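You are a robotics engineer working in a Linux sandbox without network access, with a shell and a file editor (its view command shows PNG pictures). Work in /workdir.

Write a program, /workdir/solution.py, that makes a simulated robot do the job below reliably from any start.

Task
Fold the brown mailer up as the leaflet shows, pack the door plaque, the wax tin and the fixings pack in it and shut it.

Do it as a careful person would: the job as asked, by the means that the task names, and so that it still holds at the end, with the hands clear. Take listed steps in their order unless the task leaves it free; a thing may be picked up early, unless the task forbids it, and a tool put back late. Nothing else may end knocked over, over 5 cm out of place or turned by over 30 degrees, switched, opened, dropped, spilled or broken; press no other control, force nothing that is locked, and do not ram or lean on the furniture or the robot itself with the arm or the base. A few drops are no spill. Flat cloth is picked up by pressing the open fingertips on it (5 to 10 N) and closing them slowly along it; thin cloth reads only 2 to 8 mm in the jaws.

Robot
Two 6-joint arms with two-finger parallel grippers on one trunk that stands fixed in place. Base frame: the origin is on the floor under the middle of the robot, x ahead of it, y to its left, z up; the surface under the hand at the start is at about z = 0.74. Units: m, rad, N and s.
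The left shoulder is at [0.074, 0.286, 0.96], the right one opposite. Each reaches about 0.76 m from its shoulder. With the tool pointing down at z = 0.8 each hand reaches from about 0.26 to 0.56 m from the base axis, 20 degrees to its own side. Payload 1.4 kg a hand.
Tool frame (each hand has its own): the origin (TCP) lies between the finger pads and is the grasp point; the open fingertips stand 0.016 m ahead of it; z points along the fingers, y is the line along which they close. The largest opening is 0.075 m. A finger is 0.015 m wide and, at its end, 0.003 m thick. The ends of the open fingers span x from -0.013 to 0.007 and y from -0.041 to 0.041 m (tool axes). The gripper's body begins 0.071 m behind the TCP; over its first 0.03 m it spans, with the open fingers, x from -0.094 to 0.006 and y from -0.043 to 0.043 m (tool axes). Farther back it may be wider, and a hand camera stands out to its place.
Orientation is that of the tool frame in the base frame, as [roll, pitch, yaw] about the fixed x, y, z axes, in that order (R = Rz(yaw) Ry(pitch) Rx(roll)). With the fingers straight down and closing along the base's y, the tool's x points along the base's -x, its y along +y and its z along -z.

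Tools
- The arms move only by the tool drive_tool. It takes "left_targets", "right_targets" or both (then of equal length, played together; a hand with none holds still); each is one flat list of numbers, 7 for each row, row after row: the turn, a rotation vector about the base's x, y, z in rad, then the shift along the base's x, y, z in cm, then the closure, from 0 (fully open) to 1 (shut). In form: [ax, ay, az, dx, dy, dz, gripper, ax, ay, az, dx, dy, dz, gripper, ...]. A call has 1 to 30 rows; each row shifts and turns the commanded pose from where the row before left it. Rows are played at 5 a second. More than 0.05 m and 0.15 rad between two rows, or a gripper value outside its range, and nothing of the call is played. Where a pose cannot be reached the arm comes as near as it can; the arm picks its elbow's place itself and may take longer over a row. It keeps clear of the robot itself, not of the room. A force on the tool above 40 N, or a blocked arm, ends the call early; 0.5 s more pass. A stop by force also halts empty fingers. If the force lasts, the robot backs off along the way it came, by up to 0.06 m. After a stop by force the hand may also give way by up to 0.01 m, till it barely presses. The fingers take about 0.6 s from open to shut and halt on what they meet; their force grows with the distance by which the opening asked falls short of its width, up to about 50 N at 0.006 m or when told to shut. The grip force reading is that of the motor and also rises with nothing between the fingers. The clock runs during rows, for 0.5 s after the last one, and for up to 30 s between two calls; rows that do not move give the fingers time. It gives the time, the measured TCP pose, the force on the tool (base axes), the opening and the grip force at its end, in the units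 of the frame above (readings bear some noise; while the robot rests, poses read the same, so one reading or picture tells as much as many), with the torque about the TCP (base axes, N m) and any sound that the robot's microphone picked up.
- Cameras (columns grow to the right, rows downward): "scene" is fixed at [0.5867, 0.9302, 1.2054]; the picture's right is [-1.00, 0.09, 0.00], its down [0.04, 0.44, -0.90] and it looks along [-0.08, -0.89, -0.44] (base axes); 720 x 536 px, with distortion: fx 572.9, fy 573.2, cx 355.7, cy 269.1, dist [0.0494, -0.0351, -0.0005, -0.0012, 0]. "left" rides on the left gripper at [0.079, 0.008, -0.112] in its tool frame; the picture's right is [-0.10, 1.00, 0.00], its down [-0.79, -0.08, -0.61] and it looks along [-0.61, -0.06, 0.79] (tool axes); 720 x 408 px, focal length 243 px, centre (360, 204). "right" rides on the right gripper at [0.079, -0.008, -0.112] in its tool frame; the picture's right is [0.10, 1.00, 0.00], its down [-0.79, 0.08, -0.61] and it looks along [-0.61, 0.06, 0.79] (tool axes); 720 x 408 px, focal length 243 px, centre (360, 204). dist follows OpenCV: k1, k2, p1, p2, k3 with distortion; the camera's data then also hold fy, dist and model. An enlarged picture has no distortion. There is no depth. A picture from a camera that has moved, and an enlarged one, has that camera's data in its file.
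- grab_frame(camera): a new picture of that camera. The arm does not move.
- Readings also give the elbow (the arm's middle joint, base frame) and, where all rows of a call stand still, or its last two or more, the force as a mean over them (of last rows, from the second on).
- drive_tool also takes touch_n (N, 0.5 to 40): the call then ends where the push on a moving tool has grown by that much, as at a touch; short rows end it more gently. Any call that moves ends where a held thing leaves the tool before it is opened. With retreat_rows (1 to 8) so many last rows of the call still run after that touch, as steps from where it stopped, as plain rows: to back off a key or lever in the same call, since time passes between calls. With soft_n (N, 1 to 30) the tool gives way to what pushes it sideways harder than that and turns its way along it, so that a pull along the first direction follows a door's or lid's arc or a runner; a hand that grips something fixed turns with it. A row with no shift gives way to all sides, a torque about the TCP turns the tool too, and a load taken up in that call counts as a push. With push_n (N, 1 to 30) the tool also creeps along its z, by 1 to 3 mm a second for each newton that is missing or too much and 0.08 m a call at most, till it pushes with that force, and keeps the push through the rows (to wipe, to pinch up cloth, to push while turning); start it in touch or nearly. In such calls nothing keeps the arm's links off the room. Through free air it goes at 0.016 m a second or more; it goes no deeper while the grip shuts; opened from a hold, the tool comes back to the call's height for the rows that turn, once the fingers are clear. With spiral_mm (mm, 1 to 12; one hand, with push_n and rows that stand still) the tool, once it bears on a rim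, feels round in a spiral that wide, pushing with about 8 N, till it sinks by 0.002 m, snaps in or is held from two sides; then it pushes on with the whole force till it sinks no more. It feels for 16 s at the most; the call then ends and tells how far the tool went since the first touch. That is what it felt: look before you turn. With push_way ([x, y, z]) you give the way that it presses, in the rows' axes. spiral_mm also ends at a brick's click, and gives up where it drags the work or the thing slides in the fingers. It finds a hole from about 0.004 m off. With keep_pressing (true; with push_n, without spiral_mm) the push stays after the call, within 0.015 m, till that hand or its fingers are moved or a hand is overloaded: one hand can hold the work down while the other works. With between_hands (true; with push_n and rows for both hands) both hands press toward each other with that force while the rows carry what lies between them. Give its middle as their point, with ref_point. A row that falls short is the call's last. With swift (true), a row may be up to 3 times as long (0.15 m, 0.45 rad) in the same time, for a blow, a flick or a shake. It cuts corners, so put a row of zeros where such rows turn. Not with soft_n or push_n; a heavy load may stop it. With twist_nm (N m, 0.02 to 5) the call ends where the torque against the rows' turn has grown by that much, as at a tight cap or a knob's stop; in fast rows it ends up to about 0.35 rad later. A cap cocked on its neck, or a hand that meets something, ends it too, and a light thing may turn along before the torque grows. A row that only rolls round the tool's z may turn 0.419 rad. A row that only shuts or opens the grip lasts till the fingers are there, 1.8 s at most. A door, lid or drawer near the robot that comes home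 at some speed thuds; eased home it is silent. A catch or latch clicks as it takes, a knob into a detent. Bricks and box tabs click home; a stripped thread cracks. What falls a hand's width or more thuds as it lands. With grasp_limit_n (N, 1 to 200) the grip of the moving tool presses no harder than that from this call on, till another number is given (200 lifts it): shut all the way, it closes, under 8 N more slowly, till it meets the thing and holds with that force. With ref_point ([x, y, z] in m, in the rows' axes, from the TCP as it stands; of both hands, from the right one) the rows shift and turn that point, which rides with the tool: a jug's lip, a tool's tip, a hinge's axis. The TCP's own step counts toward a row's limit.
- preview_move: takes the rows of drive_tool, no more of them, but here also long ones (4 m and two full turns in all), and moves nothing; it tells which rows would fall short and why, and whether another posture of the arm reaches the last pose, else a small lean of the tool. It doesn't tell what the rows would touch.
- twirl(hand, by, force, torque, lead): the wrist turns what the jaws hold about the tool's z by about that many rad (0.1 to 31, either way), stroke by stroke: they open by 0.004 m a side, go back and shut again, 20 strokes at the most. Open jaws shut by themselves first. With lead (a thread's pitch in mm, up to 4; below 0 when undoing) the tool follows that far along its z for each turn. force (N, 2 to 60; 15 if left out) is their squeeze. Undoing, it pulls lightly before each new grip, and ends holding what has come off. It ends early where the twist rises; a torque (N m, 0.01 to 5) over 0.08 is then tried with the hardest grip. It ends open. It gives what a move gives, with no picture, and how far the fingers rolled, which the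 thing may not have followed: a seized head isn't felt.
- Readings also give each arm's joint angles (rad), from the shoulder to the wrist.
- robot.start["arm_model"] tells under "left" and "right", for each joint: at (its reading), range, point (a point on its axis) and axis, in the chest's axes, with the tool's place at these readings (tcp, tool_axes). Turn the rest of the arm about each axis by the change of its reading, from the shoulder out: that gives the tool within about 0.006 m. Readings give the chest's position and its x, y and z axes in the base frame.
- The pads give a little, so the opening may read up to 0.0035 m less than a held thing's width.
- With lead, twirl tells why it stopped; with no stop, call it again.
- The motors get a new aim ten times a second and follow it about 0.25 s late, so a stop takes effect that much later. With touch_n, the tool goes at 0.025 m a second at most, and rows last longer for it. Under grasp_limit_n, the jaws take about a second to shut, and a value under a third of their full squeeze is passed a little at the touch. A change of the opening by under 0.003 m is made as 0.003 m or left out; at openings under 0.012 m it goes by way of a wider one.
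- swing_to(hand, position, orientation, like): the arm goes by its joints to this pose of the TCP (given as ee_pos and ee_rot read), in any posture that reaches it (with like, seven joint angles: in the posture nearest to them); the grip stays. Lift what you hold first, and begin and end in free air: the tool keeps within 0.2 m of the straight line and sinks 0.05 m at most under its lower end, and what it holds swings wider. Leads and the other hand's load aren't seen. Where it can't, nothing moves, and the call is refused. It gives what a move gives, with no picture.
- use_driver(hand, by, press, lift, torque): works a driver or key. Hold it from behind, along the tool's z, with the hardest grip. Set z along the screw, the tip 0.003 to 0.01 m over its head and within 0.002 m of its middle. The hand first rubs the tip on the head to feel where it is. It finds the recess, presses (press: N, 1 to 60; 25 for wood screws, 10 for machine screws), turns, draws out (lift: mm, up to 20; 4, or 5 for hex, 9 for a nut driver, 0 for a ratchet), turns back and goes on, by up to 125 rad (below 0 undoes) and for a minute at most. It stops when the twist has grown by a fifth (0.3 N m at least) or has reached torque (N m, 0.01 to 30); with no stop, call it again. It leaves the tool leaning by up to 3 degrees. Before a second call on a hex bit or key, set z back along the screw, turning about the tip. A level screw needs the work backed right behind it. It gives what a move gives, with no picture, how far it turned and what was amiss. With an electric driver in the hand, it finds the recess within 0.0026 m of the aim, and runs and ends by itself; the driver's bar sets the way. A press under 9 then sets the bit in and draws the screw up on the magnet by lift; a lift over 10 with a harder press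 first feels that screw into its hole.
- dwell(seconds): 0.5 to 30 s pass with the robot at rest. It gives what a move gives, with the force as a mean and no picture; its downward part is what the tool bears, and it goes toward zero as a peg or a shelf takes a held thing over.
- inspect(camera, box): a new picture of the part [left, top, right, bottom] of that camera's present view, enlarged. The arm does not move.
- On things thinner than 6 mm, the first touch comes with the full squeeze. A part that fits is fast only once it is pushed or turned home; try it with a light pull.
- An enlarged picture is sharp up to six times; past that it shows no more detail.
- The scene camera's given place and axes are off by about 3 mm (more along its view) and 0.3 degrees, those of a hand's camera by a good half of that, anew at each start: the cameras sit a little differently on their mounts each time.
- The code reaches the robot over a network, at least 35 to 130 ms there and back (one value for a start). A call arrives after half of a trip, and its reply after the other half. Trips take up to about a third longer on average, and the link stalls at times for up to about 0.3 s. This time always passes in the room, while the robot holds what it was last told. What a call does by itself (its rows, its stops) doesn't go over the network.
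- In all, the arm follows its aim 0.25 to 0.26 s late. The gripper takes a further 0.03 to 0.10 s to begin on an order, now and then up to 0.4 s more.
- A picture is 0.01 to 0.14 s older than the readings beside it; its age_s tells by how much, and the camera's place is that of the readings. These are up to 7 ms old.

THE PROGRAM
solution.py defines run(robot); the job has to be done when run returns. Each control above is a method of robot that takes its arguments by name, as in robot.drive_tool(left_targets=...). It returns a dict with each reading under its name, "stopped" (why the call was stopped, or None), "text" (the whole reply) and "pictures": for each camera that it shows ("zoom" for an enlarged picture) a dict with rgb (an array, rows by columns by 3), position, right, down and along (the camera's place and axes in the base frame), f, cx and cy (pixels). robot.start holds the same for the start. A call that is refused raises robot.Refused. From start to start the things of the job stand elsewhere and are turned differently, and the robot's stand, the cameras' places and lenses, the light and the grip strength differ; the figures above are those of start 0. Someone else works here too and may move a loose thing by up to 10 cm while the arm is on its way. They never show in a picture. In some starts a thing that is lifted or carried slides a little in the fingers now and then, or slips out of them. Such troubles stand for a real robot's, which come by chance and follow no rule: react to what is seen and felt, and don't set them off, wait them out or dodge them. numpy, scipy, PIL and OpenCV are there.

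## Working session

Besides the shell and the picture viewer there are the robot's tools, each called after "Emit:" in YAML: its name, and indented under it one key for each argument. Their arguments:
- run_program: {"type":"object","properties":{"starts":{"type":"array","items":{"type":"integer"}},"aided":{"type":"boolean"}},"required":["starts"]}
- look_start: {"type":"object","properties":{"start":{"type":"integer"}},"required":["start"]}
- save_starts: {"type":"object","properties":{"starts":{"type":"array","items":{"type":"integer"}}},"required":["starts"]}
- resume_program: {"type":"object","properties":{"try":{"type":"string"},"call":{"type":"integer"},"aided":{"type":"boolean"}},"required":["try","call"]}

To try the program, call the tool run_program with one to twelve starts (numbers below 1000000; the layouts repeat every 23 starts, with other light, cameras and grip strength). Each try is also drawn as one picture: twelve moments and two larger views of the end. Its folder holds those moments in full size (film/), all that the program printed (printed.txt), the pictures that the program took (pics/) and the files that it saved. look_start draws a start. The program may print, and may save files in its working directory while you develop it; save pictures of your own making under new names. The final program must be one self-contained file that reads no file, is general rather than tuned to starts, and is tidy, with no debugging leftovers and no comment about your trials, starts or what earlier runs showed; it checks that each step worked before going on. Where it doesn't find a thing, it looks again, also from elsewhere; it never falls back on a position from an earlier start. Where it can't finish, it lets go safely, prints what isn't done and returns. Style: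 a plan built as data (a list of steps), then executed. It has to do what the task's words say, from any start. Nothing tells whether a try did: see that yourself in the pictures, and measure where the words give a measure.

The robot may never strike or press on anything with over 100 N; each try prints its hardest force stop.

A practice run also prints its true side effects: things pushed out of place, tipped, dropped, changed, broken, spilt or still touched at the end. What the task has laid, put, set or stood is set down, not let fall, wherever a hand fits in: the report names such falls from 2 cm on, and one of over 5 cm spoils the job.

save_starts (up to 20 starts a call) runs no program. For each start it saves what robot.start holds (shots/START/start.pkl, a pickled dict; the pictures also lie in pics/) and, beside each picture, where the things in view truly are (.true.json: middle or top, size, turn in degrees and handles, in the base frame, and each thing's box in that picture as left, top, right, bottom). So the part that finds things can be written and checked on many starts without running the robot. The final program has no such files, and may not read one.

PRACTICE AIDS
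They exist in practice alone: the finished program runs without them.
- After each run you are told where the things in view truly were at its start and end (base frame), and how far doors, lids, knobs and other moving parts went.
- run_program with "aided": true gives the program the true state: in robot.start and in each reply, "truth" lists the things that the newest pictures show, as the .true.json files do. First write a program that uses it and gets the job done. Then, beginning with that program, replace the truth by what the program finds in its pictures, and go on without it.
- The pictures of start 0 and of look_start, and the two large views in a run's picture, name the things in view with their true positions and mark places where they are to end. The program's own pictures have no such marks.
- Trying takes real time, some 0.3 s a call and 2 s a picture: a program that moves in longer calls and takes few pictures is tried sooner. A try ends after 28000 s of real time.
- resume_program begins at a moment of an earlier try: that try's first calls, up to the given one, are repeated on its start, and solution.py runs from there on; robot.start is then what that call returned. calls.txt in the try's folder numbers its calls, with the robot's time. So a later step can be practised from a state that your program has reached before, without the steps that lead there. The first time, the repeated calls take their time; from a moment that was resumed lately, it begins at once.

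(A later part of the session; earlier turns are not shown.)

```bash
    Step("fold the left wing", Job.fold_wing, ("left", BY_RIGHT), folded("left wing", 78)),
    Step("fold the right wing", Job.fold_wing, ("right", BY_LEFT_LOW), folded("right wing", 78)),
    Step("fold the tuck", Job.crease_tuck, (BY_LEFT_LOW,), folded("tuck", 45)),
    Step("turn the box", Job.slide, (BY_LEFT_LOW, [SHUT_PLACE], (0, 0, 0.005)), lies_at(*SHUT_PLACE)),
    Step("shut the lid", Job.shut_lid, (), folded("lid", 86), 1),
    Step("take the hands clear", Job.home, HANDS),
]


def carry_out(job, step):
    for job.attempt in range(step.tries):
        log("==", step.name, job.attempt or "")
        try:
            step.action(job, *step.arguments)
            if not step.test:
                return True
        except (Trouble, job.body.robot.Refused) as trouble:
            print(f"Trouble while trying to {step.name}: {trouble}")
            log("TROUBLE", trouble)
            job.withdraw()
            with suppress(Trouble, job.body.robot.Refused):
                if job.mailer:
                    job.look()
        if step.test and step.test(job):
            return True
    return False


def execute(job, steps):
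    for k, step in enumerate(steps):
        if not carry_out(job, step):
            job.withdraw()
            print("Not done: " + "; ".join(later.name for later in steps[k:]))
            log("GAVE UP", step.name)
            return
        job.passed(step)
    print("The mailer is folded, packed and shut.")
E
sed -i 's/def slide(self, hold, \*places, leave=None):/def slide(self, hold, places, leave=None):/' dev/steps.py
cat > dev/aid.py <<'E'
import pickle, time, os, sys, glob
LOG=open('log.txt','w')
def log(*a): print(*[np.round(x,1) if isinstance(x,np.ndarray) else x for x in a],file=LOG,flush=True)
np.set_printoptions(suppress=True,linewidth=200)
def I(v): return str(np.round(v).astype(int).tolist()).replace(' ','')
def record(*a): pass
class Spy:
    def __init__(s,robot): s.r=robot; s.start=robot.start; s.Refused=robot.Refused; s.T={}; s.n=0; s.k=0; s.pics={}; s.note(robot.start)
    def note(s,r):
        s.fresh=set()
        for t in r.get('truth',[]): s.T[t['name'].replace('brown mailer ','')]=t; s.fresh.add(t['name'].replace('brown mailer ',''))
    def __getattr__(s,name):
        def f(**kw):
            s.n+=1
            try: r=getattr(s.r,name)(**kw)
            except s.Refused as e: log(f'   !#{s.n} REFUSED',name,str(e)[:200]); raise
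            s.note(r)
            if name in('drive_tool','swing_to','dwell'):
                txt=' '.join(l for l in r['text'].split('\n') if not l.startswith(('left_','right_','chest','clock')) and 'joints allow' not in l)
                if txt: log(f'   !#{s.n}',txt[:210])
            return r
        return f
def freeze(o):
    if type(o).__module__=='<run_path>' and hasattr(o,'__dict__'): return ('@',type(o).__name__,{k:freeze(v) for k,v in o.__dict__.items() if k not in('robot',) and not(type(o).__name__=='Eyes' and k=='body')})
    if type(o) is dict: return {k:freeze(v) for k,v in o.items() if k not in('pictures','truth')}
    if type(o) is list: return [freeze(v) for v in o]
    return o
def thaw(o):
    if type(o) is tuple and len(o)==3 and type(o[0]) is str and o[0]=='@':
        c=globals()[o[1]]; x=c.__new__(c); x.__dict__.update({k:thaw(v) for k,v in o[2].items()}); return x
    if type(o) is dict: return {k:thaw(v) for k,v in o.items()}
    if type(o) is list: return [thaw(v) for v in o]
    return o
SHORT={'front wall':'front','back wall':'back','lid':'lid'}
def pname(n):
    for p in PANELS:
        if p!='base' and all(w in n.split() for w in p.split()) and len(n.split())<=len(p.split())+1 and (p not in('front','back','lid') or n in SHORT): return p
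def truth(j):
    s=j.body.robot
    if 'brown mailer' not in s.T: return j.mailer
    t=s.T['brown mailer']; ang=dict.fromkeys(PANELS,0.)
    for n in s.T:
        if 'now' in s.T[n] and pname(n): ang[pname(n)]=s.T[n]['now']
    yaw=t['yaw']
    if {'right outer wall','left outer wall'}<=s.fresh:
        d=np.array(s.T['right outer wall']['pivot'])-s.T['left outer wall']['pivot']; yaw=np.degrees(np.arctan2(d[1],d[0]))
    return Mailer(t['centre'],yaw,ang)
def abbr(p): return ''.join(w[0] for w in p.split()).upper() if ' ' in p else p
def _note(j,tag,*hands):
    b=j.body; s=b.robot; m=truth(j); B=m.axes; out=[f"#{s.n} t{b.reply['clock']:.0f} {tag}"]; fr={pname(n) for n in s.fresh} if s.T else set(PANELS)
    for h in hands:
        a=b.arms[h]; p=a.pose()[0]
        out+=[h[0].upper()+I(B.T@(p-m.centre)*1000),'e'+I(B.T@(p-a.pose(a.aim)[0])*1000),'F'+I(B.T@a.felt)]+([f"gap{a.gap*1000:.1f}/{b.reply[h+'_grasp_force']:.0f}N"] if a.gap>.001 else [])
    t=s.T.get('brown mailer',{'tilt':0})
    log(*out,'|',' '.join(f"{abbr(p)}={v:.0f}" for p,v in m.angles.items() if abs(v)>.7 and p in fr and not abs(v-j.known.get(p,999))<2.5),f"| {m.centre[0]*1000:.0f},{m.centre[1]*1000:.0f},{m.yaw:.1f}",f"tilt{t['tilt']}" if t['tilt'] else '',f'MISS {b.worst*1000:.0f}' if getattr(b,'worst',0)>.004 else ''); b.worst=0
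    if tag in('over','down','grasp','free') and any(x.load for x in b.arms.values()) or tag=='free' and j.packed and j.known.get('left wing')==0:
        for n in THINGS:
            if n in s.T and (n in j.packed or any(x.load and x.busy[1]==n for x in b.arms.values())): t=s.T[n]; log('     ',n,'' if n in s.fresh else '?',I(B.T@(np.array(t['centre'])-m.centre)*1000),round(t['yaw']-m.yaw),'tilt',t['tilt'])
def jpg(rgb): return cv2.imencode('.jpg',rgb,[1,95,cv2.IMWRITE_JPEG_SAMPLING_FACTOR,cv2.IMWRITE_JPEG_SAMPLING_FACTOR_444])[1]
_vi=View.__init__
def _view(v,picture,*a): _vi(v,picture,*a); v.raw=(dict(f=picture['f'],cx=picture['cx'],cy=picture['cy'],jpg=jpg(picture['rgb'])),*a)
View.__init__=_view
def _saw(j,fit,guess,views,worked):
    s=j.body.robot; m=truth(j) or fit.m; e=fit.m; fr={pname(n) for n in s.fresh}
    log(f"   see#{s.n} {fit.overall:.2f}",' '.join(f'{v.name[0]}{a:.0f}/{t:.0f}' for v,(a,t) in zip(views,fit.sight)),' '.join(f"{abbr(p)}={e.angles[p]:.0f}~{fit.support[p]:.2f}" for p in worked),'err',I((e.centre-m.centre)[:2]*1000),f'{e.yaw-m.yaw:.1f}',' '.join(f"{abbr(p)}{e.angles[p]-a:+.0f}" for p,a in m.angles.items() if abs(e.angles[p]-a)>3 and p in fr and p not in j.known))
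    T=lambda m:(m.centre,m.yaw,m.angles)
    pickle.dump(dict(views=[(v.name,v.raw,v.doubt,v.loaded,v.q) for v in views],m=T(m),fit=T(e),guess=T(guess),known=j.known,worked=worked),open(f'look{s.n:04d}.pkl','wb'))
def _found(j,name,score,c,heading):
    s=j.body.robot; t=s.T.get(name); log(f'   thing#{s.n}',name,f'{score:.2f}',I(c*1000),*(['err',I((c-t['centre'])*1000),round((np.degrees(heading)-t['yaw']+90)%180-90)] if t else []))
    v=sys._getframe(1).f_locals['view']; pickle.dump(dict(raw=v.raw,T=s.T,name=name),open(f'find{s.n:04d}.pkl','wb'))
def _passed(j,step):
    s=j.body.robot; j.next=[p.name for p in PLAN].index(step.name)+1; pickle.dump((freeze(j),s.T,s.n),open(f'state{s.n}.pkl','wb')); log('SAVED',s.n)
    if 'measure' in step.name: log('cal',I(j.eyes.error*1000))
Hands.note=_note; Hands.saw=_saw; Hands.found=_found; Hands.passed=_passed
def resume(robot):
    for f in sorted(glob.glob('/workdir/runs/*/state*.pkl'),reverse=True)[:2500]:
        try: d,T,n=pickle.load(open(f,'rb')); r=d[2]['body'][2]['reply']
        except Exception: continue
        if abs(r['clock']-robot.start['clock'])<6 and np.allclose(r['left_ee_pos']+r['right_ee_pos'],robot.start['left_ee_pos']+robot.start['right_ee_pos'],atol=.003) and 'eyes' in d[2]:
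            j=thaw(d); s=j.body.robot=Spy(robot); s.T={**T,**s.T}; s.n=n; j.eyes.body=j.body; log('FROM',f[14:]); return j
    log('NOT FOUND',robot.start['clock'])
def begin(robot):
    if robot.start['clock']>1: return resume(robot)
    j=Job(Spy(robot)); j.body.reply=robot.start; j.next=0; return j
def zoom(j,name,P=(0,0,60),size=.42):
    s=j.body.robot; c=j.eyes.scene; d=j.mailer.at(P)-c['position']; z=d@c['along']; x=d@c['right']/z*c['f']+c['cx']; y=d@c['down']/z*c['f']+c['cy']; w=size/z*c['f']/2
    p=s.inspect(camera='scene',box=[int(max(0,x-w)),int(max(0,y-w*.75)),int(min(720,x+w)),int(min(536,y+w*.75))])['pictures']['zoom']
    s.k+=1; im=p['rgb'][:,:,::-1].copy(); cv2.putText(im,f'{s.n} {name}',(5,25),0,.8,(0,0,255),2); cv2.imwrite(f'z{s.k:02d}.jpg',im)
E
cat > dev/x.py <<'E'
def run(robot):
    j=begin(robot); execute(j,PLAN[j.next:])
E
cat > b.sh <<'E'
#!/bin/bash
cd /workdir; cat dev/core.py dev/model.py dev/vision.py dev/job.py dev/steps.py dev/plan.py dev/aid.py ${1:-dev/x.py} > solution.py; python3 -m py_compile solution.py; python3 -m pyflakes solution.py 2>/dev/null | grep undefined
E
./b.sh; python3 -c "import pyflakes" 
```

```text
Traceback (most recent call last):
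  File "<string>", line 1, in <module>
    import pyflakes
ModuleNotFoundError: No module named 'pyflakes'
```

```bash
cd /workdir && wc -l dev/*.py && cat b.sh
```

```text
    88 dev/aid.py
    66 dev/base.py
    39 dev/cal0.py
   392 dev/core.py
   285 dev/core_old.py
    12 dev/d2.py
    16 dev/d3.py
    69 dev/dbg.py
    30 dev/design.py
    15 dev/e1.py
     8 dev/e10.py
    21 dev/e2.py
    28 dev/e3.py
    14 dev/e4.py
    17 dev/e5.py
    14 dev/e6.py
    13 dev/e7.py
    35 dev/e8.py
    17 dev/e9.py
    35 dev/geom.py
   171 dev/job.py
    26 dev/kin.py
    91 dev/model.py
    89 dev/off.py
    15 dev/off2.py
    84 dev/plan.py
   607 dev/steps.py
    20 dev/vis0.py
    13 dev/vis1.py
   347 dev/vision.py
    29 dev/vt.py
    14 dev/vt2.py
    16 dev/vt3.py
    14 dev/vt4.py
     2 dev/x.py
  2752 total
#!/bin/bash
cd /workdir; cat dev/core.py dev/model.py dev/vision.py dev/job.py dev/steps.py dev/plan.py dev/aid.py ${1:-dev/x.py} > solution.py; python3 -m py_compile solution.py; python3 -m pyflakes solution.py 2>/dev/null | grep undefined
```

```bash
cd /workdir && cat dev/core.py dev/model.py
```

```text
import copy
import re
from collections import namedtuple
from contextlib import suppress
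from types import SimpleNamespace

import cv2
import numpy as np
from scipy.linalg import block_diag
from scipy.spatial.distance import cdist
from scipy.spatial.transform import Rotation

HANDS = ("left", "right")
TABLE = 0.74
UP = np.array([0.0, 0.0, 1.0])
OPEN = 0.075
TIP = np.array([-0.002, 0.0, 0.016])
STIFFNESS = np.array([80.0, 80.0, 80.0, 10.0, 10.0, 10.0])
FRICTION = np.array([0.0045, 0.007, 0.007, 0.009, 0.012, 0.0105])
FRICTION_PER_NM = np.array([0.001, 0.0013, 0.0013, 0.008, 0.008, 0.008])
FLEX = np.array([0.0, 0.0005, 0.001, 0.007, 0.007, 0.0])
LEVERS = np.array([0.55, 0.55, 0.45, 0.27, 0.21, 0.1])
HAND_BALLS = ([(x, y, -92, 15) for x in (-80, -55, -30, -5) for y in (-28, 0, 28)] +
              [(-42, 0, -h, 30) for h in (125, 155, 190)] + [(x, 0, -139, 8) for x in (5, 25, 45, 65)] + [(90, 0, -139, 18)])
# What the arms keep clear of: the middle, axes and half sizes of the table, the robot's stand and the leaflet's side.
FURNITURE = [(np.array([0.4, 0, TABLE - 0.5]), np.eye(3), np.array([1, 1, 0.515])),
             (np.array([0.0, 0, 0.83]), np.eye(3), np.array([0.172, 0.6, 0.043])),
             (np.array([0.9, 0.3, 0.9]), np.eye(3), np.array([0.2, 0.4, 0.3]))]


class Trouble(Exception):
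    """A step could not be done."""


def turn(vector):
    angle = np.sqrt(vector[0] ** 2 + vector[1] ** 2 + vector[2] ** 2)
    if angle < 1e-12:
        return np.eye(3)
    x, y, z = vector[0] / angle, vector[1] / angle, vector[2] / angle
    k = np.array([[0, -z, y], [z, 0, -x], [-y, x, 0]])
    return np.eye(3) + np.sin(angle) * k + (1 - np.cos(angle)) * k @ k


def turn_of(matrix):
    return Rotation.from_matrix(matrix).as_rotvec()


def unit(vector):
    vector = np.asarray(vector, float)
    return vector / np.linalg.norm(vector)


def cross(a, b):
    return np.stack([a[..., 1] * b[..., 2] - a[..., 2] * b[..., 1],
                     a[..., 2] * b[..., 0] - a[..., 0] * b[..., 2],
                     a[..., 0] * b[..., 1] - a[..., 1] * b[..., 0]], -1)


def frame(z, x):
    """Tool axes with the fingers along z and the camera's side toward x."""
    z = unit(z)
    x = unit(np.asarray(x, float) - z * (z @ x))
    return np.column_stack([x, cross(z, x), z])


def grip_for(gap):
    return float(np.clip(1 - gap / OPEN, 0, 1))


def camera_of(picture):
    axes = np.column_stack([picture["right"], picture["down"], picture["along"]])
    return np.array(picture["position"], float), Rotation.from_matrix(axes).as_matrix()


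class Arm:
    """One arm: its kinematics as read, the correction to where it truly is, and its command."""

    PRIOR = np.array([.01, .015, .015, .08, .06, .06] + [.01] * 3 + [.008] * 3 + [.0018] * 3 + [.003] * 3)

    def __init__(self, hand, start):
        self.hand = hand
        model, used = start["arm_model"][hand], [0, 1, 3, 4, 5, 6]
        chest, axes = np.array(start["chest position"]), np.array(start["chest axes"], float).T
        self.q0 = np.array(model["at"])[used]
        self.low, self.high = np.array(model["range"])[used].T
        self.points = np.array(model["point"])[used] @ axes.T + chest
        self.axes = np.array([unit(axes @ a) for a in np.array(model["axis"])[used]])
        self.skews = cross(np.eye(3), self.axes[:, None])
        self.p0 = axes @ model["tcp"] + chest
        self.r0 = Rotation.from_matrix(axes @ np.array(model["tool_axes"]).T).as_matrix()
        self.error = np.zeros(18)
        self.read(start)
        self.command = (self.read_p, self.read_r)
        self.aim, self.lean, self.force = self.q.copy(), np.zeros(6), np.zeros(6)
        self.trim = np.zeros(6)
        self.grip, self.busy, self.load = 0.0, None, []
        place, axes = camera_of(start["pictures"][hand])
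        self.mount = (self.read_r.T @ (place - self.read_p), self.read_r.T @ axes)

    def read(self, reply):
        self.read_p = np.array(reply[self.hand + "_ee_pos"])
        self.read_r = Rotation.from_euler("xyz", reply[self.hand + "_ee_rot"]).as_matrix()
        self.q = np.array(reply[self.hand + "_joint angles"])[[0, 1, 3, 4, 5, 6]]
        self.gap = reply[self.hand + "_finger_gap"]
        self.felt = np.array(reply[self.hand + "_force"])

    def chain(self, q):
        """TCP, tool axes, and each joint's point and axis, as the motors tell them; q may be a stack."""
        angle = (q - self.q0)[..., None, None]
        turns = np.eye(3) + np.sin(angle) * self.skews + (1 - np.cos(angle)) * (self.skews @ self.skews)
        r, t = np.eye(3), np.zeros(3)
        points, axes = np.zeros((2, *q.shape, 3))
        for i in range(6):
            axes[..., i, :], points[..., i, :] = r @ self.axes[i], r @ self.points[i] + t
            r = r @ turns[..., i, :, :]
            t = points[..., i, :] - r @ self.points[i]
        return r @ self.p0 + t, r @ self.r0, points, axes

    def balls(self, q, gap):
        """Centres and radii of balls that wrap the hand and the arm, for a stack of joint readings."""
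        p, r, points, axes = self.chain(q + self.error[:6])
        hand = np.array([(x, side * (gap * 500 + min(h / 6, 12)), -h, min(3 + h / 5, 9)) for side in (-1, 1)
                         for h in (3, 12, 25, 40, 55, 70) for x in np.linspace(0, 1 - h * 0.85 - (h > 60) * 22, 1 + h // 14)] + HAND_BALLS + self.load) / 1000
        wrist = p + r @ (TIP + [-0.042, 0, -0.183])
        back = cross(axes[:, 4], axes[:, 3])
        knuckle = wrist + back * np.sign((back * (points[:, 3] - wrist)).sum(1))[:, None] * 0.07
        links = [(wrist + axes[:, 4] * 0.066, knuckle, 3), (knuckle, points[:, 2] + UP * 0.03, 7), (points[:, 2], points[:, 1], 5)]
        centres = [p[:, None] + (hand[:, :3] + TIP) @ r.transpose(0, 2, 1)]
        centres += [np.linspace(a, b, count, axis=1) for a, b, count in links]
        return np.hstack(centres) + self.error[6:9], np.r_[hand[:, 3], np.full(15, 0.037)]

    def weight(self, q):
        """The torque that the arm's own weight puts on each joint."""
        p, r, points, axes = self.chain(q)
        centres = np.array([points[1], (points[1] + points[2]) / 2, (points[2] + points[3]) / 2,
                            points[4], points[4], p + r @ [-0.04, 0, -0.12]])
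        masses = np.array([0, 1.2, 1.0, 0.45, 0, 1.0])
        levers = np.cumsum((masses[:, None] * centres)[::-1], 0)[::-1]
        levers -= np.cumsum(masses[::-1])[::-1, None] * points
        return (cross(levers, -9.8 * UP) * axes).sum(1)

    def pose(self, q=None, error=None, sag=None):
        """Where the fingertips truly are and how they lie, with the joints' points and axes."""
        q = self.q if q is None else q
        error = self.error if error is None else error
        sag = FLEX * self.weight(q) if sag is None else sag
        p, r, points, axes = self.chain(q + error[:6] + sag)
        tilt, foot = turn(error[9:12]), self.points[0]
        tip = foot + error[6:9] + tilt @ (p + r @ TIP - foot)
        return tip, tilt @ r, foot + error[6:9] + (points - foot) @ tilt.T, axes @ tilt.T

    def camera(self, q=None, error=None, sag=None):
        error = self.error if error is None else error
        tip, r = self.pose(q, error, sag)[:2]
        return tip + r @ (self.mount[0] + error[12:15] - TIP), r @ turn(error[15:18]) @ self.mount[1]

    def solve(self, tip, r, q, rounds=25):
        """Joint readings that put the fingertips at this pose, and by how much they miss it."""
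        scale = np.array([1, 1, 1, 0.1, 0.1, 0.1])
        low, high = self.low + 0.04, self.high - 0.04
        q = np.clip(q, low, high)
        for _ in range(rounds):
            at, axes_now, points, axes = self.pose(q)
            miss = np.r_[tip - at, turn_of(r @ axes_now.T)] * scale
            if miss @ miss < 1e-8:
                break
            jac = np.vstack([cross(axes, at - points).T, axes.T]) * scale[:, None]
            pull = jac.T @ miss
            jac[:, ((q <= low) & (pull < 0)) | ((q >= high) & (pull > 0))] = 0
            step = np.linalg.solve(jac.T @ jac + 2e-5 * np.eye(6), jac.T @ miss)
            q = np.clip(q + step * min(1, 0.4 / (np.abs(step).max() + 1e-9)), low, high)
            if np.abs(step).max() < 2e-4:
                break
        return q, float(np.linalg.norm(miss))

    def reach(self, tip, r):
        """Like solve, but from the arm's usual posture, whatever it is in now."""
        way = tip - self.points[0]
        swing = np.arctan2(way[1], way[0]) * self.axes[0][2]
        best = None
        for roll in (0.0, 1.5, -1.5):
            found = self.solve(tip, r, np.array([swing, 0.5, 1.6, 0.7, 1.57, roll]), 40)
            best = found if best is None or found[1] < best[1] else best
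            if best[1] < 1e-3:
                break
        return best

    def band(self, q, push=0.0):
        return FRICTION + FRICTION_PER_NM * np.abs(push - self.weight(q))

    def order(self, q, force):
        """The pose to command so that the joints come to q against their friction and push with force."""
        moved = q - self.aim
        self.lean = np.clip(self.lean + moved / 0.003, -1, 1)
        self.aim, self.force = q, force
        tip, _, points, axes = self.pose(q)
        push = cross(axes, tip - points) @ force[:3] + axes @ force[3:]
        aim = q + self.lean * self.band(q, push) + push / STIFFNESS + self.trim
        self.sent = np.clip(aim, self.low + 0.005, self.high - 0.005)
        return self.chain(self.sent)[:2]

    def rest(self):
        """Take the place where the arm has stopped as its aim."""
        self.aim, self.force, self.lean, self.trim = self.q.copy(), np.zeros(6), np.zeros(6), np.zeros(6)
        self.grip = 1.0 if self.grip == 1 else grip_for(self.gap)

    def at_ease(self, tip, r):
        """Joint readings for this pose if it lies well within reach, else None."""
        q, miss = self.reach(tip, r)
        return q if miss < 0.001 and np.minimum(q - self.low, self.high - q).min() > 0.12 and 0.55 < q[2] < 2.45 else None


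class Way:
    """A waypoint of the fingertips; what is left out stays as it was."""

    def __init__(self, tip=None, axes=None, grip=None, force=None, step=0.012):
        self.tip, self.axes, self.grip, self.force, self.step = tip, axes, grip, force, step


class Body:
    """Both arms, moved along paths of their fingertips."""

    def __init__(self, robot):
        self.robot = robot
        self.arms = {hand: Arm(hand, robot.start) for hand in HANDS}
        self.obstacles, self.heard, self.random = [], "", np.random.default_rng(0)

    def take(self, reply):
        for arm in self.arms.values():
            arm.read(reply)
        self.reply = reply
        self.heard += str(reply.get("heard", ""))

    def wait(self, seconds):
        self.take(self.robot.dwell(seconds=seconds))

    def play(self, tracks, **options):
        """Drive the hands through their lists of (joints, grip, force), side by side."""
        arms, orders = [self.arms[hand] for hand in tracks], []
        for i in range(max(len(track) for track in tracks.values())):
            steps = [track[min(i, len(track) - 1)] for track in tracks.values()]
            orders.append([(*arm.order(q, force), float(grip)) for arm, (q, grip, force) in zip(arms, steps)])
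        for _ in range(len(orders) + 6):
            rows, begun, last = [], [], [arm.command for arm in arms]
            for k, order in enumerate(orders):
                moves = np.array([np.r_[turn_of(r @ was[1].T), (p - was[0]) * 100] for (p, r, _), was in zip(order, last)])
                parts = int(max(np.linalg.norm(moves[:, :3], axis=1).max() / 0.148, np.linalg.norm(moves[:, 3:], axis=1).max() / 4.9)) + 1
                if rows and len(rows) + parts > 30:
                    break
                rows, begun, last = rows + [np.c_[moves / parts, [grip for _, _, grip in order]]] * parts, begun + [k] * parts, order
            targets = {hand + "_targets": np.array(rows)[:, i].ravel().tolist() for i, hand in enumerate(tracks)}
            self.take(self.robot.drive_tool(**targets, **options))
            stop, done = self.reply["stopped"], begun[-1] + 1
            for arm, (p, r, arm.grip) in zip(arms, last):
                arm.command = (arm.read_p, arm.read_r) if stop else (p, r)
            if stop and "left the tool" in stop and not any(arm.load for arm in arms):
                done = begun[int(re.search(r"\d+", stop).group()) - 1]
            elif stop or "out of reach" in self.reply["text"]:
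                for arm in arms:
                    arm.rest()
                raise Trouble(stop or "a pose was out of reach")
            orders = orders[done:]
            if not orders:
                record(self, tracks)
                return
        raise Trouble("the move keeps being stopped")

    def trace(self, hand, ways, counts=None):
        """Joint targets along straight lines between waypoints."""
        arm = self.arms[hand]
        q, grip, force = arm.aim, arm.grip, arm.force
        tip, r = arm.pose(q)[:2]
        legs = []
        for k, way in enumerate(ways):
            to_tip = tip if way.tip is None else np.asarray(way.tip, float)
            to_r = r if way.axes is None else way.axes
            to_grip = grip if way.grip is None else way.grip
            to_force = force if way.force is None else np.r_[way.force, 0, 0, 0][:6]
            spin = turn_of(to_r @ r.T)
            count = max(1, int(np.ceil(max(np.linalg.norm(to_tip - tip) / way.step, abs(to_grip - grip) / 0.34,
                                           np.linalg.norm(spin) / min(0.12, 9 * way.step)) - 1e-3)))
            count = max(count, counts[k]) if counts else count
            leg = []
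            for t in np.arange(1, count + 1) / count:
                q, miss = arm.solve(tip + (to_tip - tip) * t, turn(spin * t) @ r, q)
                self.worst = max(getattr(self, "worst", 0), miss)
                leg.append((q, grip + (to_grip - grip) * t, force + (to_force - force) * t))
            legs.append(leg)
            tip, r, grip, force = to_tip, to_r, to_grip, to_force
        return legs

    def move(self, squeeze=None, **paths):
        """Move one hand or both along waypoints; both reach their k-th waypoint together."""
        counts = None
        if len(paths) > 1:
            longest = max(len(ways) for ways in paths.values())
            paths = {hand: list(ways) + [Way()] * (longest - len(ways)) for hand, ways in paths.items()}
            counts = np.max([[len(leg) for leg in self.trace(*item)] for item in paths.items()], 0).tolist()
        self.play({hand: sum(self.trace(hand, ways, counts), []) for hand, ways in paths.items()},
                  **({"grasp_limit_n": squeeze} if squeeze else {}))

    def clearance(self, hand, q, gap):
        """How near the arm comes to the other arm and to each block, for a stack of joint readings."""
        centres, radii = self.arms[hand].balls(q, gap)
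        other = self.arms[HANDS[hand == "left"]]
        places, sizes = other.balls(other.aim[None], other.gap)
        near = [((cdist(centres.reshape(-1, 3), places[0]) - sizes).min(1).reshape(len(q), -1) - radii).min(1)]
        for middle, axes, half in FURNITURE + self.obstacles:
            out = np.abs((centres[:, :-2] - middle) @ axes) - half
            near.append((np.linalg.norm(np.maximum(out, 0), axis=2) + np.minimum(out.max(2), 0) - radii[:-2]).min(1))
        return np.column_stack(near)

    def route(self, hand, goal, gap):
        """Joint targets through free air to goal, found by growing a tree from either end."""
        arm, random = self.arms[hand], self.random
        ends = np.array([arm.aim, goal])
        low, high = arm.low + 0.15, arm.high - 0.15
        low[2], high[2] = 0.9, 2.3
        room = self.clearance(hand, ends, gap) - 0.004

        def line(a, b):
            return np.linspace(a, b, int(np.abs(b - a) @ LEVERS / 0.015) + 2)[1:]

        def free(q, margin):
            need = np.minimum(margin, (room + 0.08 * (np.abs(q[:, None] - ends) @ LEVERS)[..., None]).min(1))
            return np.cumprod((self.clearance(hand, q, gap) >= need).all(1)).sum()

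        def grow(tree, toward, margin):
            path = min(tree, key=lambda path: np.abs(path[-1] - toward) @ LEVERS)
            steps = line(path[-1], toward)
            count = free(steps, margin)
            if count:
                tree.append(path + [steps[count - 1]])
            return count == len(steps)

        trees = [[ends[0]]], [[ends[1]]]
        for attempt in range(900):
            margin, side = np.interp(attempt, [150, 700], [0.025, 0.008]), attempt % 2
            if attempt:
                centre = ends[side] + (ends[1 - side] - ends[side]) * random.uniform() ** 2
                stray = random.normal(size=6) * [1, 1.3, 1.3, 1.5, 1, 1.2] * random.uniform(0.1, 0.55)
                grow(trees[side], np.clip(centre + stray, low, high), margin)
            if grow(trees[1 - side], trees[side][-1][-1], margin):
                break
        else:
            raise Trouble(f"the {hand} hand finds no free way")
        corners = trees[0][-1] + trees[1][-1][-2::-1]
        path = np.vstack([corners[0]] + [line(a, b) for a, b in zip(corners, corners[1:])])
        for _ in range(80 if attempt else 0):
            i, k = np.sort(random.choice(len(path), 2, replace=False))
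            cut = line(path[i], path[k])
            if len(cut) < k - i and free(cut, margin) == len(cut):
                path = np.vstack([path[:i + 1], cut, path[k + 1:]])
        pace = np.clip(self.clearance(hand, path, gap)[1:].min(1), 0.012, 0.04)
        balls = arm.balls(path, gap)[0]
        rows = np.r_[0, np.cumsum(np.linalg.norm(np.diff(balls, axis=0), axis=2).max(1) / pace + 1e-6)]
        times = np.linspace(0, rows[-1], int(rows[-1]) + 2)[1:]
        return np.column_stack([np.interp(times, rows, joint) for joint in path.T])

    def fly(self, hand, goal, grip=1):
        arm = self.arms[hand]
        path = self.route(hand, goal, arm.gap if arm.load else OPEN * (1 - min(grip, arm.grip)))
        self.play({hand: [(q, grip, np.zeros(6)) for q in path]})
        self.sync(hand)

    def sync(self, hand):
        """Rows only add to the command, so it is set outright now and then."""
        arm = self.arms[hand]
        arm.command = arm.order(arm.aim, arm.force)
        self.take(self.robot.swing_to(hand=hand, position=arm.command[0].tolist(), like=np.insert(arm.sent, 2, 0).tolist(),
                                      orientation=Rotation.from_matrix(arm.command[1]).as_euler("xyz").tolist()))
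        record(self, {hand: []})

    def settle(self, *hands, within=0.001):
        """Nudge the joints that friction has left short of their aim."""
        self.take(self.robot.dwell(seconds=0.5))
        for _ in range(3):
            tracks = {}
            for hand in hands:
                arm = self.arms[hand]
                if np.linalg.norm(arm.pose()[0] - arm.pose(arm.aim)[0]) > within:
                    short = arm.aim - arm.q
                    far = np.abs(short) > np.array([0.0015, 0.0015, 0.0015, 0.003, 0.003, 0.006])
                    same = np.sign(short) == np.sign(arm.lean)
                    arm.trim = np.clip(arm.trim + np.where(far & same, short, 0), -0.03, 0.03)
                    arm.lean = np.where(far, np.sign(short), arm.lean)
                    tracks[hand] = [(arm.aim, arm.grip, arm.force)] * 2
            if not tracks:
                break
            self.play(tracks)
        for hand in hands:
            self.arms[hand].trim = np.zeros(6)


# The blank in millimetres: u along its length, v toward the lid, w up from the middle of the card.
# Each panel has its parent, the direction in which it leaves its crease, the crease's place and its outline.
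def mirrored(half):
    return half + [(-u, v) for u, v in reversed(half) if u]


PANELS = {
    "base": (None, None, 0, mirrored([(108.4, -66.4), (108.4, 66.4)])),
    "front": ("base", (0, -1), 66.4, mirrored([(0, -128.5), (6, -130.3), (10, -134.5), (11, -139.5),
                                               (104.9, -139.5), (104.9, -66.4)])),
    "back": ("base", (0, 1), 66.4, mirrored([(104.9, 66.4), (104.9, 139.5)])),
    "lid": ("back", (0, 1), 139.5, mirrored([(97, 139.5), (97, 269)])),
    "tuck": ("lid", (0, 1), 269, mirrored([(92.5, 269), (92.5, 316), (90, 326), (83, 333), (73, 336)])),
}
EAR = [(104.9, 69.5), (163, 69.5), (167.5, 74), (167.5, 122), (142, 135), (104.9, 137.5)]
WING = [(97, 141), (110, 144), (120, 149), (131, 158), (140, 168), (151, 181), (161.5, 197), (161.5, 240), (97, 263)]
INNER = [(188.2, -64), (259.5, -61), (259.5, -47), (263, -45), (263, -26), (259.5, -24),
         (259.5, 24), (263, 26), (263, 45), (259.5, 47), (259.5, 61), (188.2, 64)]
SIDES = {"right": 1, "left": -1}
for side, sign in SIDES.items():
    for name, parent, crease, outline in (
            ("front ear", "front", 104.9, [(u, -v) for u, v in reversed(EAR)]),
            ("back ear", "back", 104.9, EAR),
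            ("wing", "lid", 97, WING),
            ("outer", "base", 108.4, [(108.4, -68), (181.3, -68), (181.3, 68), (108.4, 68)]),
            ("top", side + " outer", 181.3, [(181.3, -64), (188.2, -64), (188.2, 64), (181.3, 64)]),
            ("inner", side + " top", 188.2, INNER)):
        PANELS[f"{side} {name}"] = (parent, (sign, 0), crease, [(sign * u, v) for u, v in outline[::sign]])
HALF_CARD = 1.5
BOARD, THICK = TABLE + 0.017, 0.016
# Length and width of each thing, its place along the mailer and the hand's sideways lean there.
THINGS = {"door plaque": (0.100, 0.050, -57, 12), "wax tin": (0.050, 0.050, 4, 4), "fixings pack": (0.065, 0.042, 62, -8)}


class Mailer:
    """The mailer's place on the table and the angles of its creases, in degrees."""

    def __init__(self, centre, yaw, angles=None):
        self.centre, self.yaw = np.array([centre[0], centre[1], TABLE + HALF_CARD / 1000]), yaw
        self.angles = dict.fromkeys(PANELS, 0.0) if angles is None else angles
        self.axes = turn(UP * np.radians(yaw))
        self.frames = {}

    def bent(self, changes):
        return Mailer(self.centre, self.yaw, {**self.angles, **changes})

    def tipped(self, pivot, spin):
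        """The mailer turned as a whole about a point of its base."""
        copy, pivot = self.bent({}), self.at(pivot)
        copy.axes, copy.centre = turn(spin) @ self.axes, pivot + turn(spin) @ (self.centre - pivot)
        return copy

    def frame(self, panel):
        """The turn and shift that take a point of the flat blank to where it is on this panel."""
        if panel not in self.frames:
            parent, way, crease, _ = PANELS[panel]
            r, t = self.axes, self.centre
            if parent:
                r, t = self.frame(parent)
                fold = turn(np.array([way[1], -way[0], 0]) * np.radians(self.angles[panel]))
                pivot = np.array([way[0], way[1], 0]) * crease / 1000
                r, t = r @ fold, t + r @ (pivot - fold @ pivot)
            self.frames[panel] = r, t
        return self.frames[panel]

    def at(self, point, panel="base"):
        r, t = self.frame(panel)
        return np.asarray(point, float) @ r.T / 1000 + t

    def along(self, way, panel="base"):
        return self.frame(panel)[0] @ np.asarray(way, float)

    def tool(self, heading, dip, roll, panel="base"):
        """Fingers that point along heading (from u toward v) and dip, rolled from having the camera beneath them."""
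        heading, dip, roll = np.radians([heading, dip, roll])
        level = np.array([np.cos(heading), np.sin(heading), 0])
        z, x = level * np.cos(dip) - UP * np.sin(dip), -level * np.sin(dip) - UP * np.cos(dip)
        return self.frame(panel)[0] @ turn(z * roll) @ frame(z, x)

    def corners(self):
        return np.vstack([self.at([[u, v, 0] for u, v in outline], panel) for panel, (_, _, _, outline) in PANELS.items()])

    def slabs(self):
        """Each panel as a thin block: its middle, axes and half sizes."""
        blocks = []
        for panel, (_, _, _, outline) in PANELS.items():
            low, high = np.min(outline, 0), np.max(outline, 0)
            blocks.append((self.at([*(low + high) / 2, 0], panel), self.frame(panel)[0], np.r_[(high - low) / 2, HALF_CARD] / 1000))
        return blocks
```

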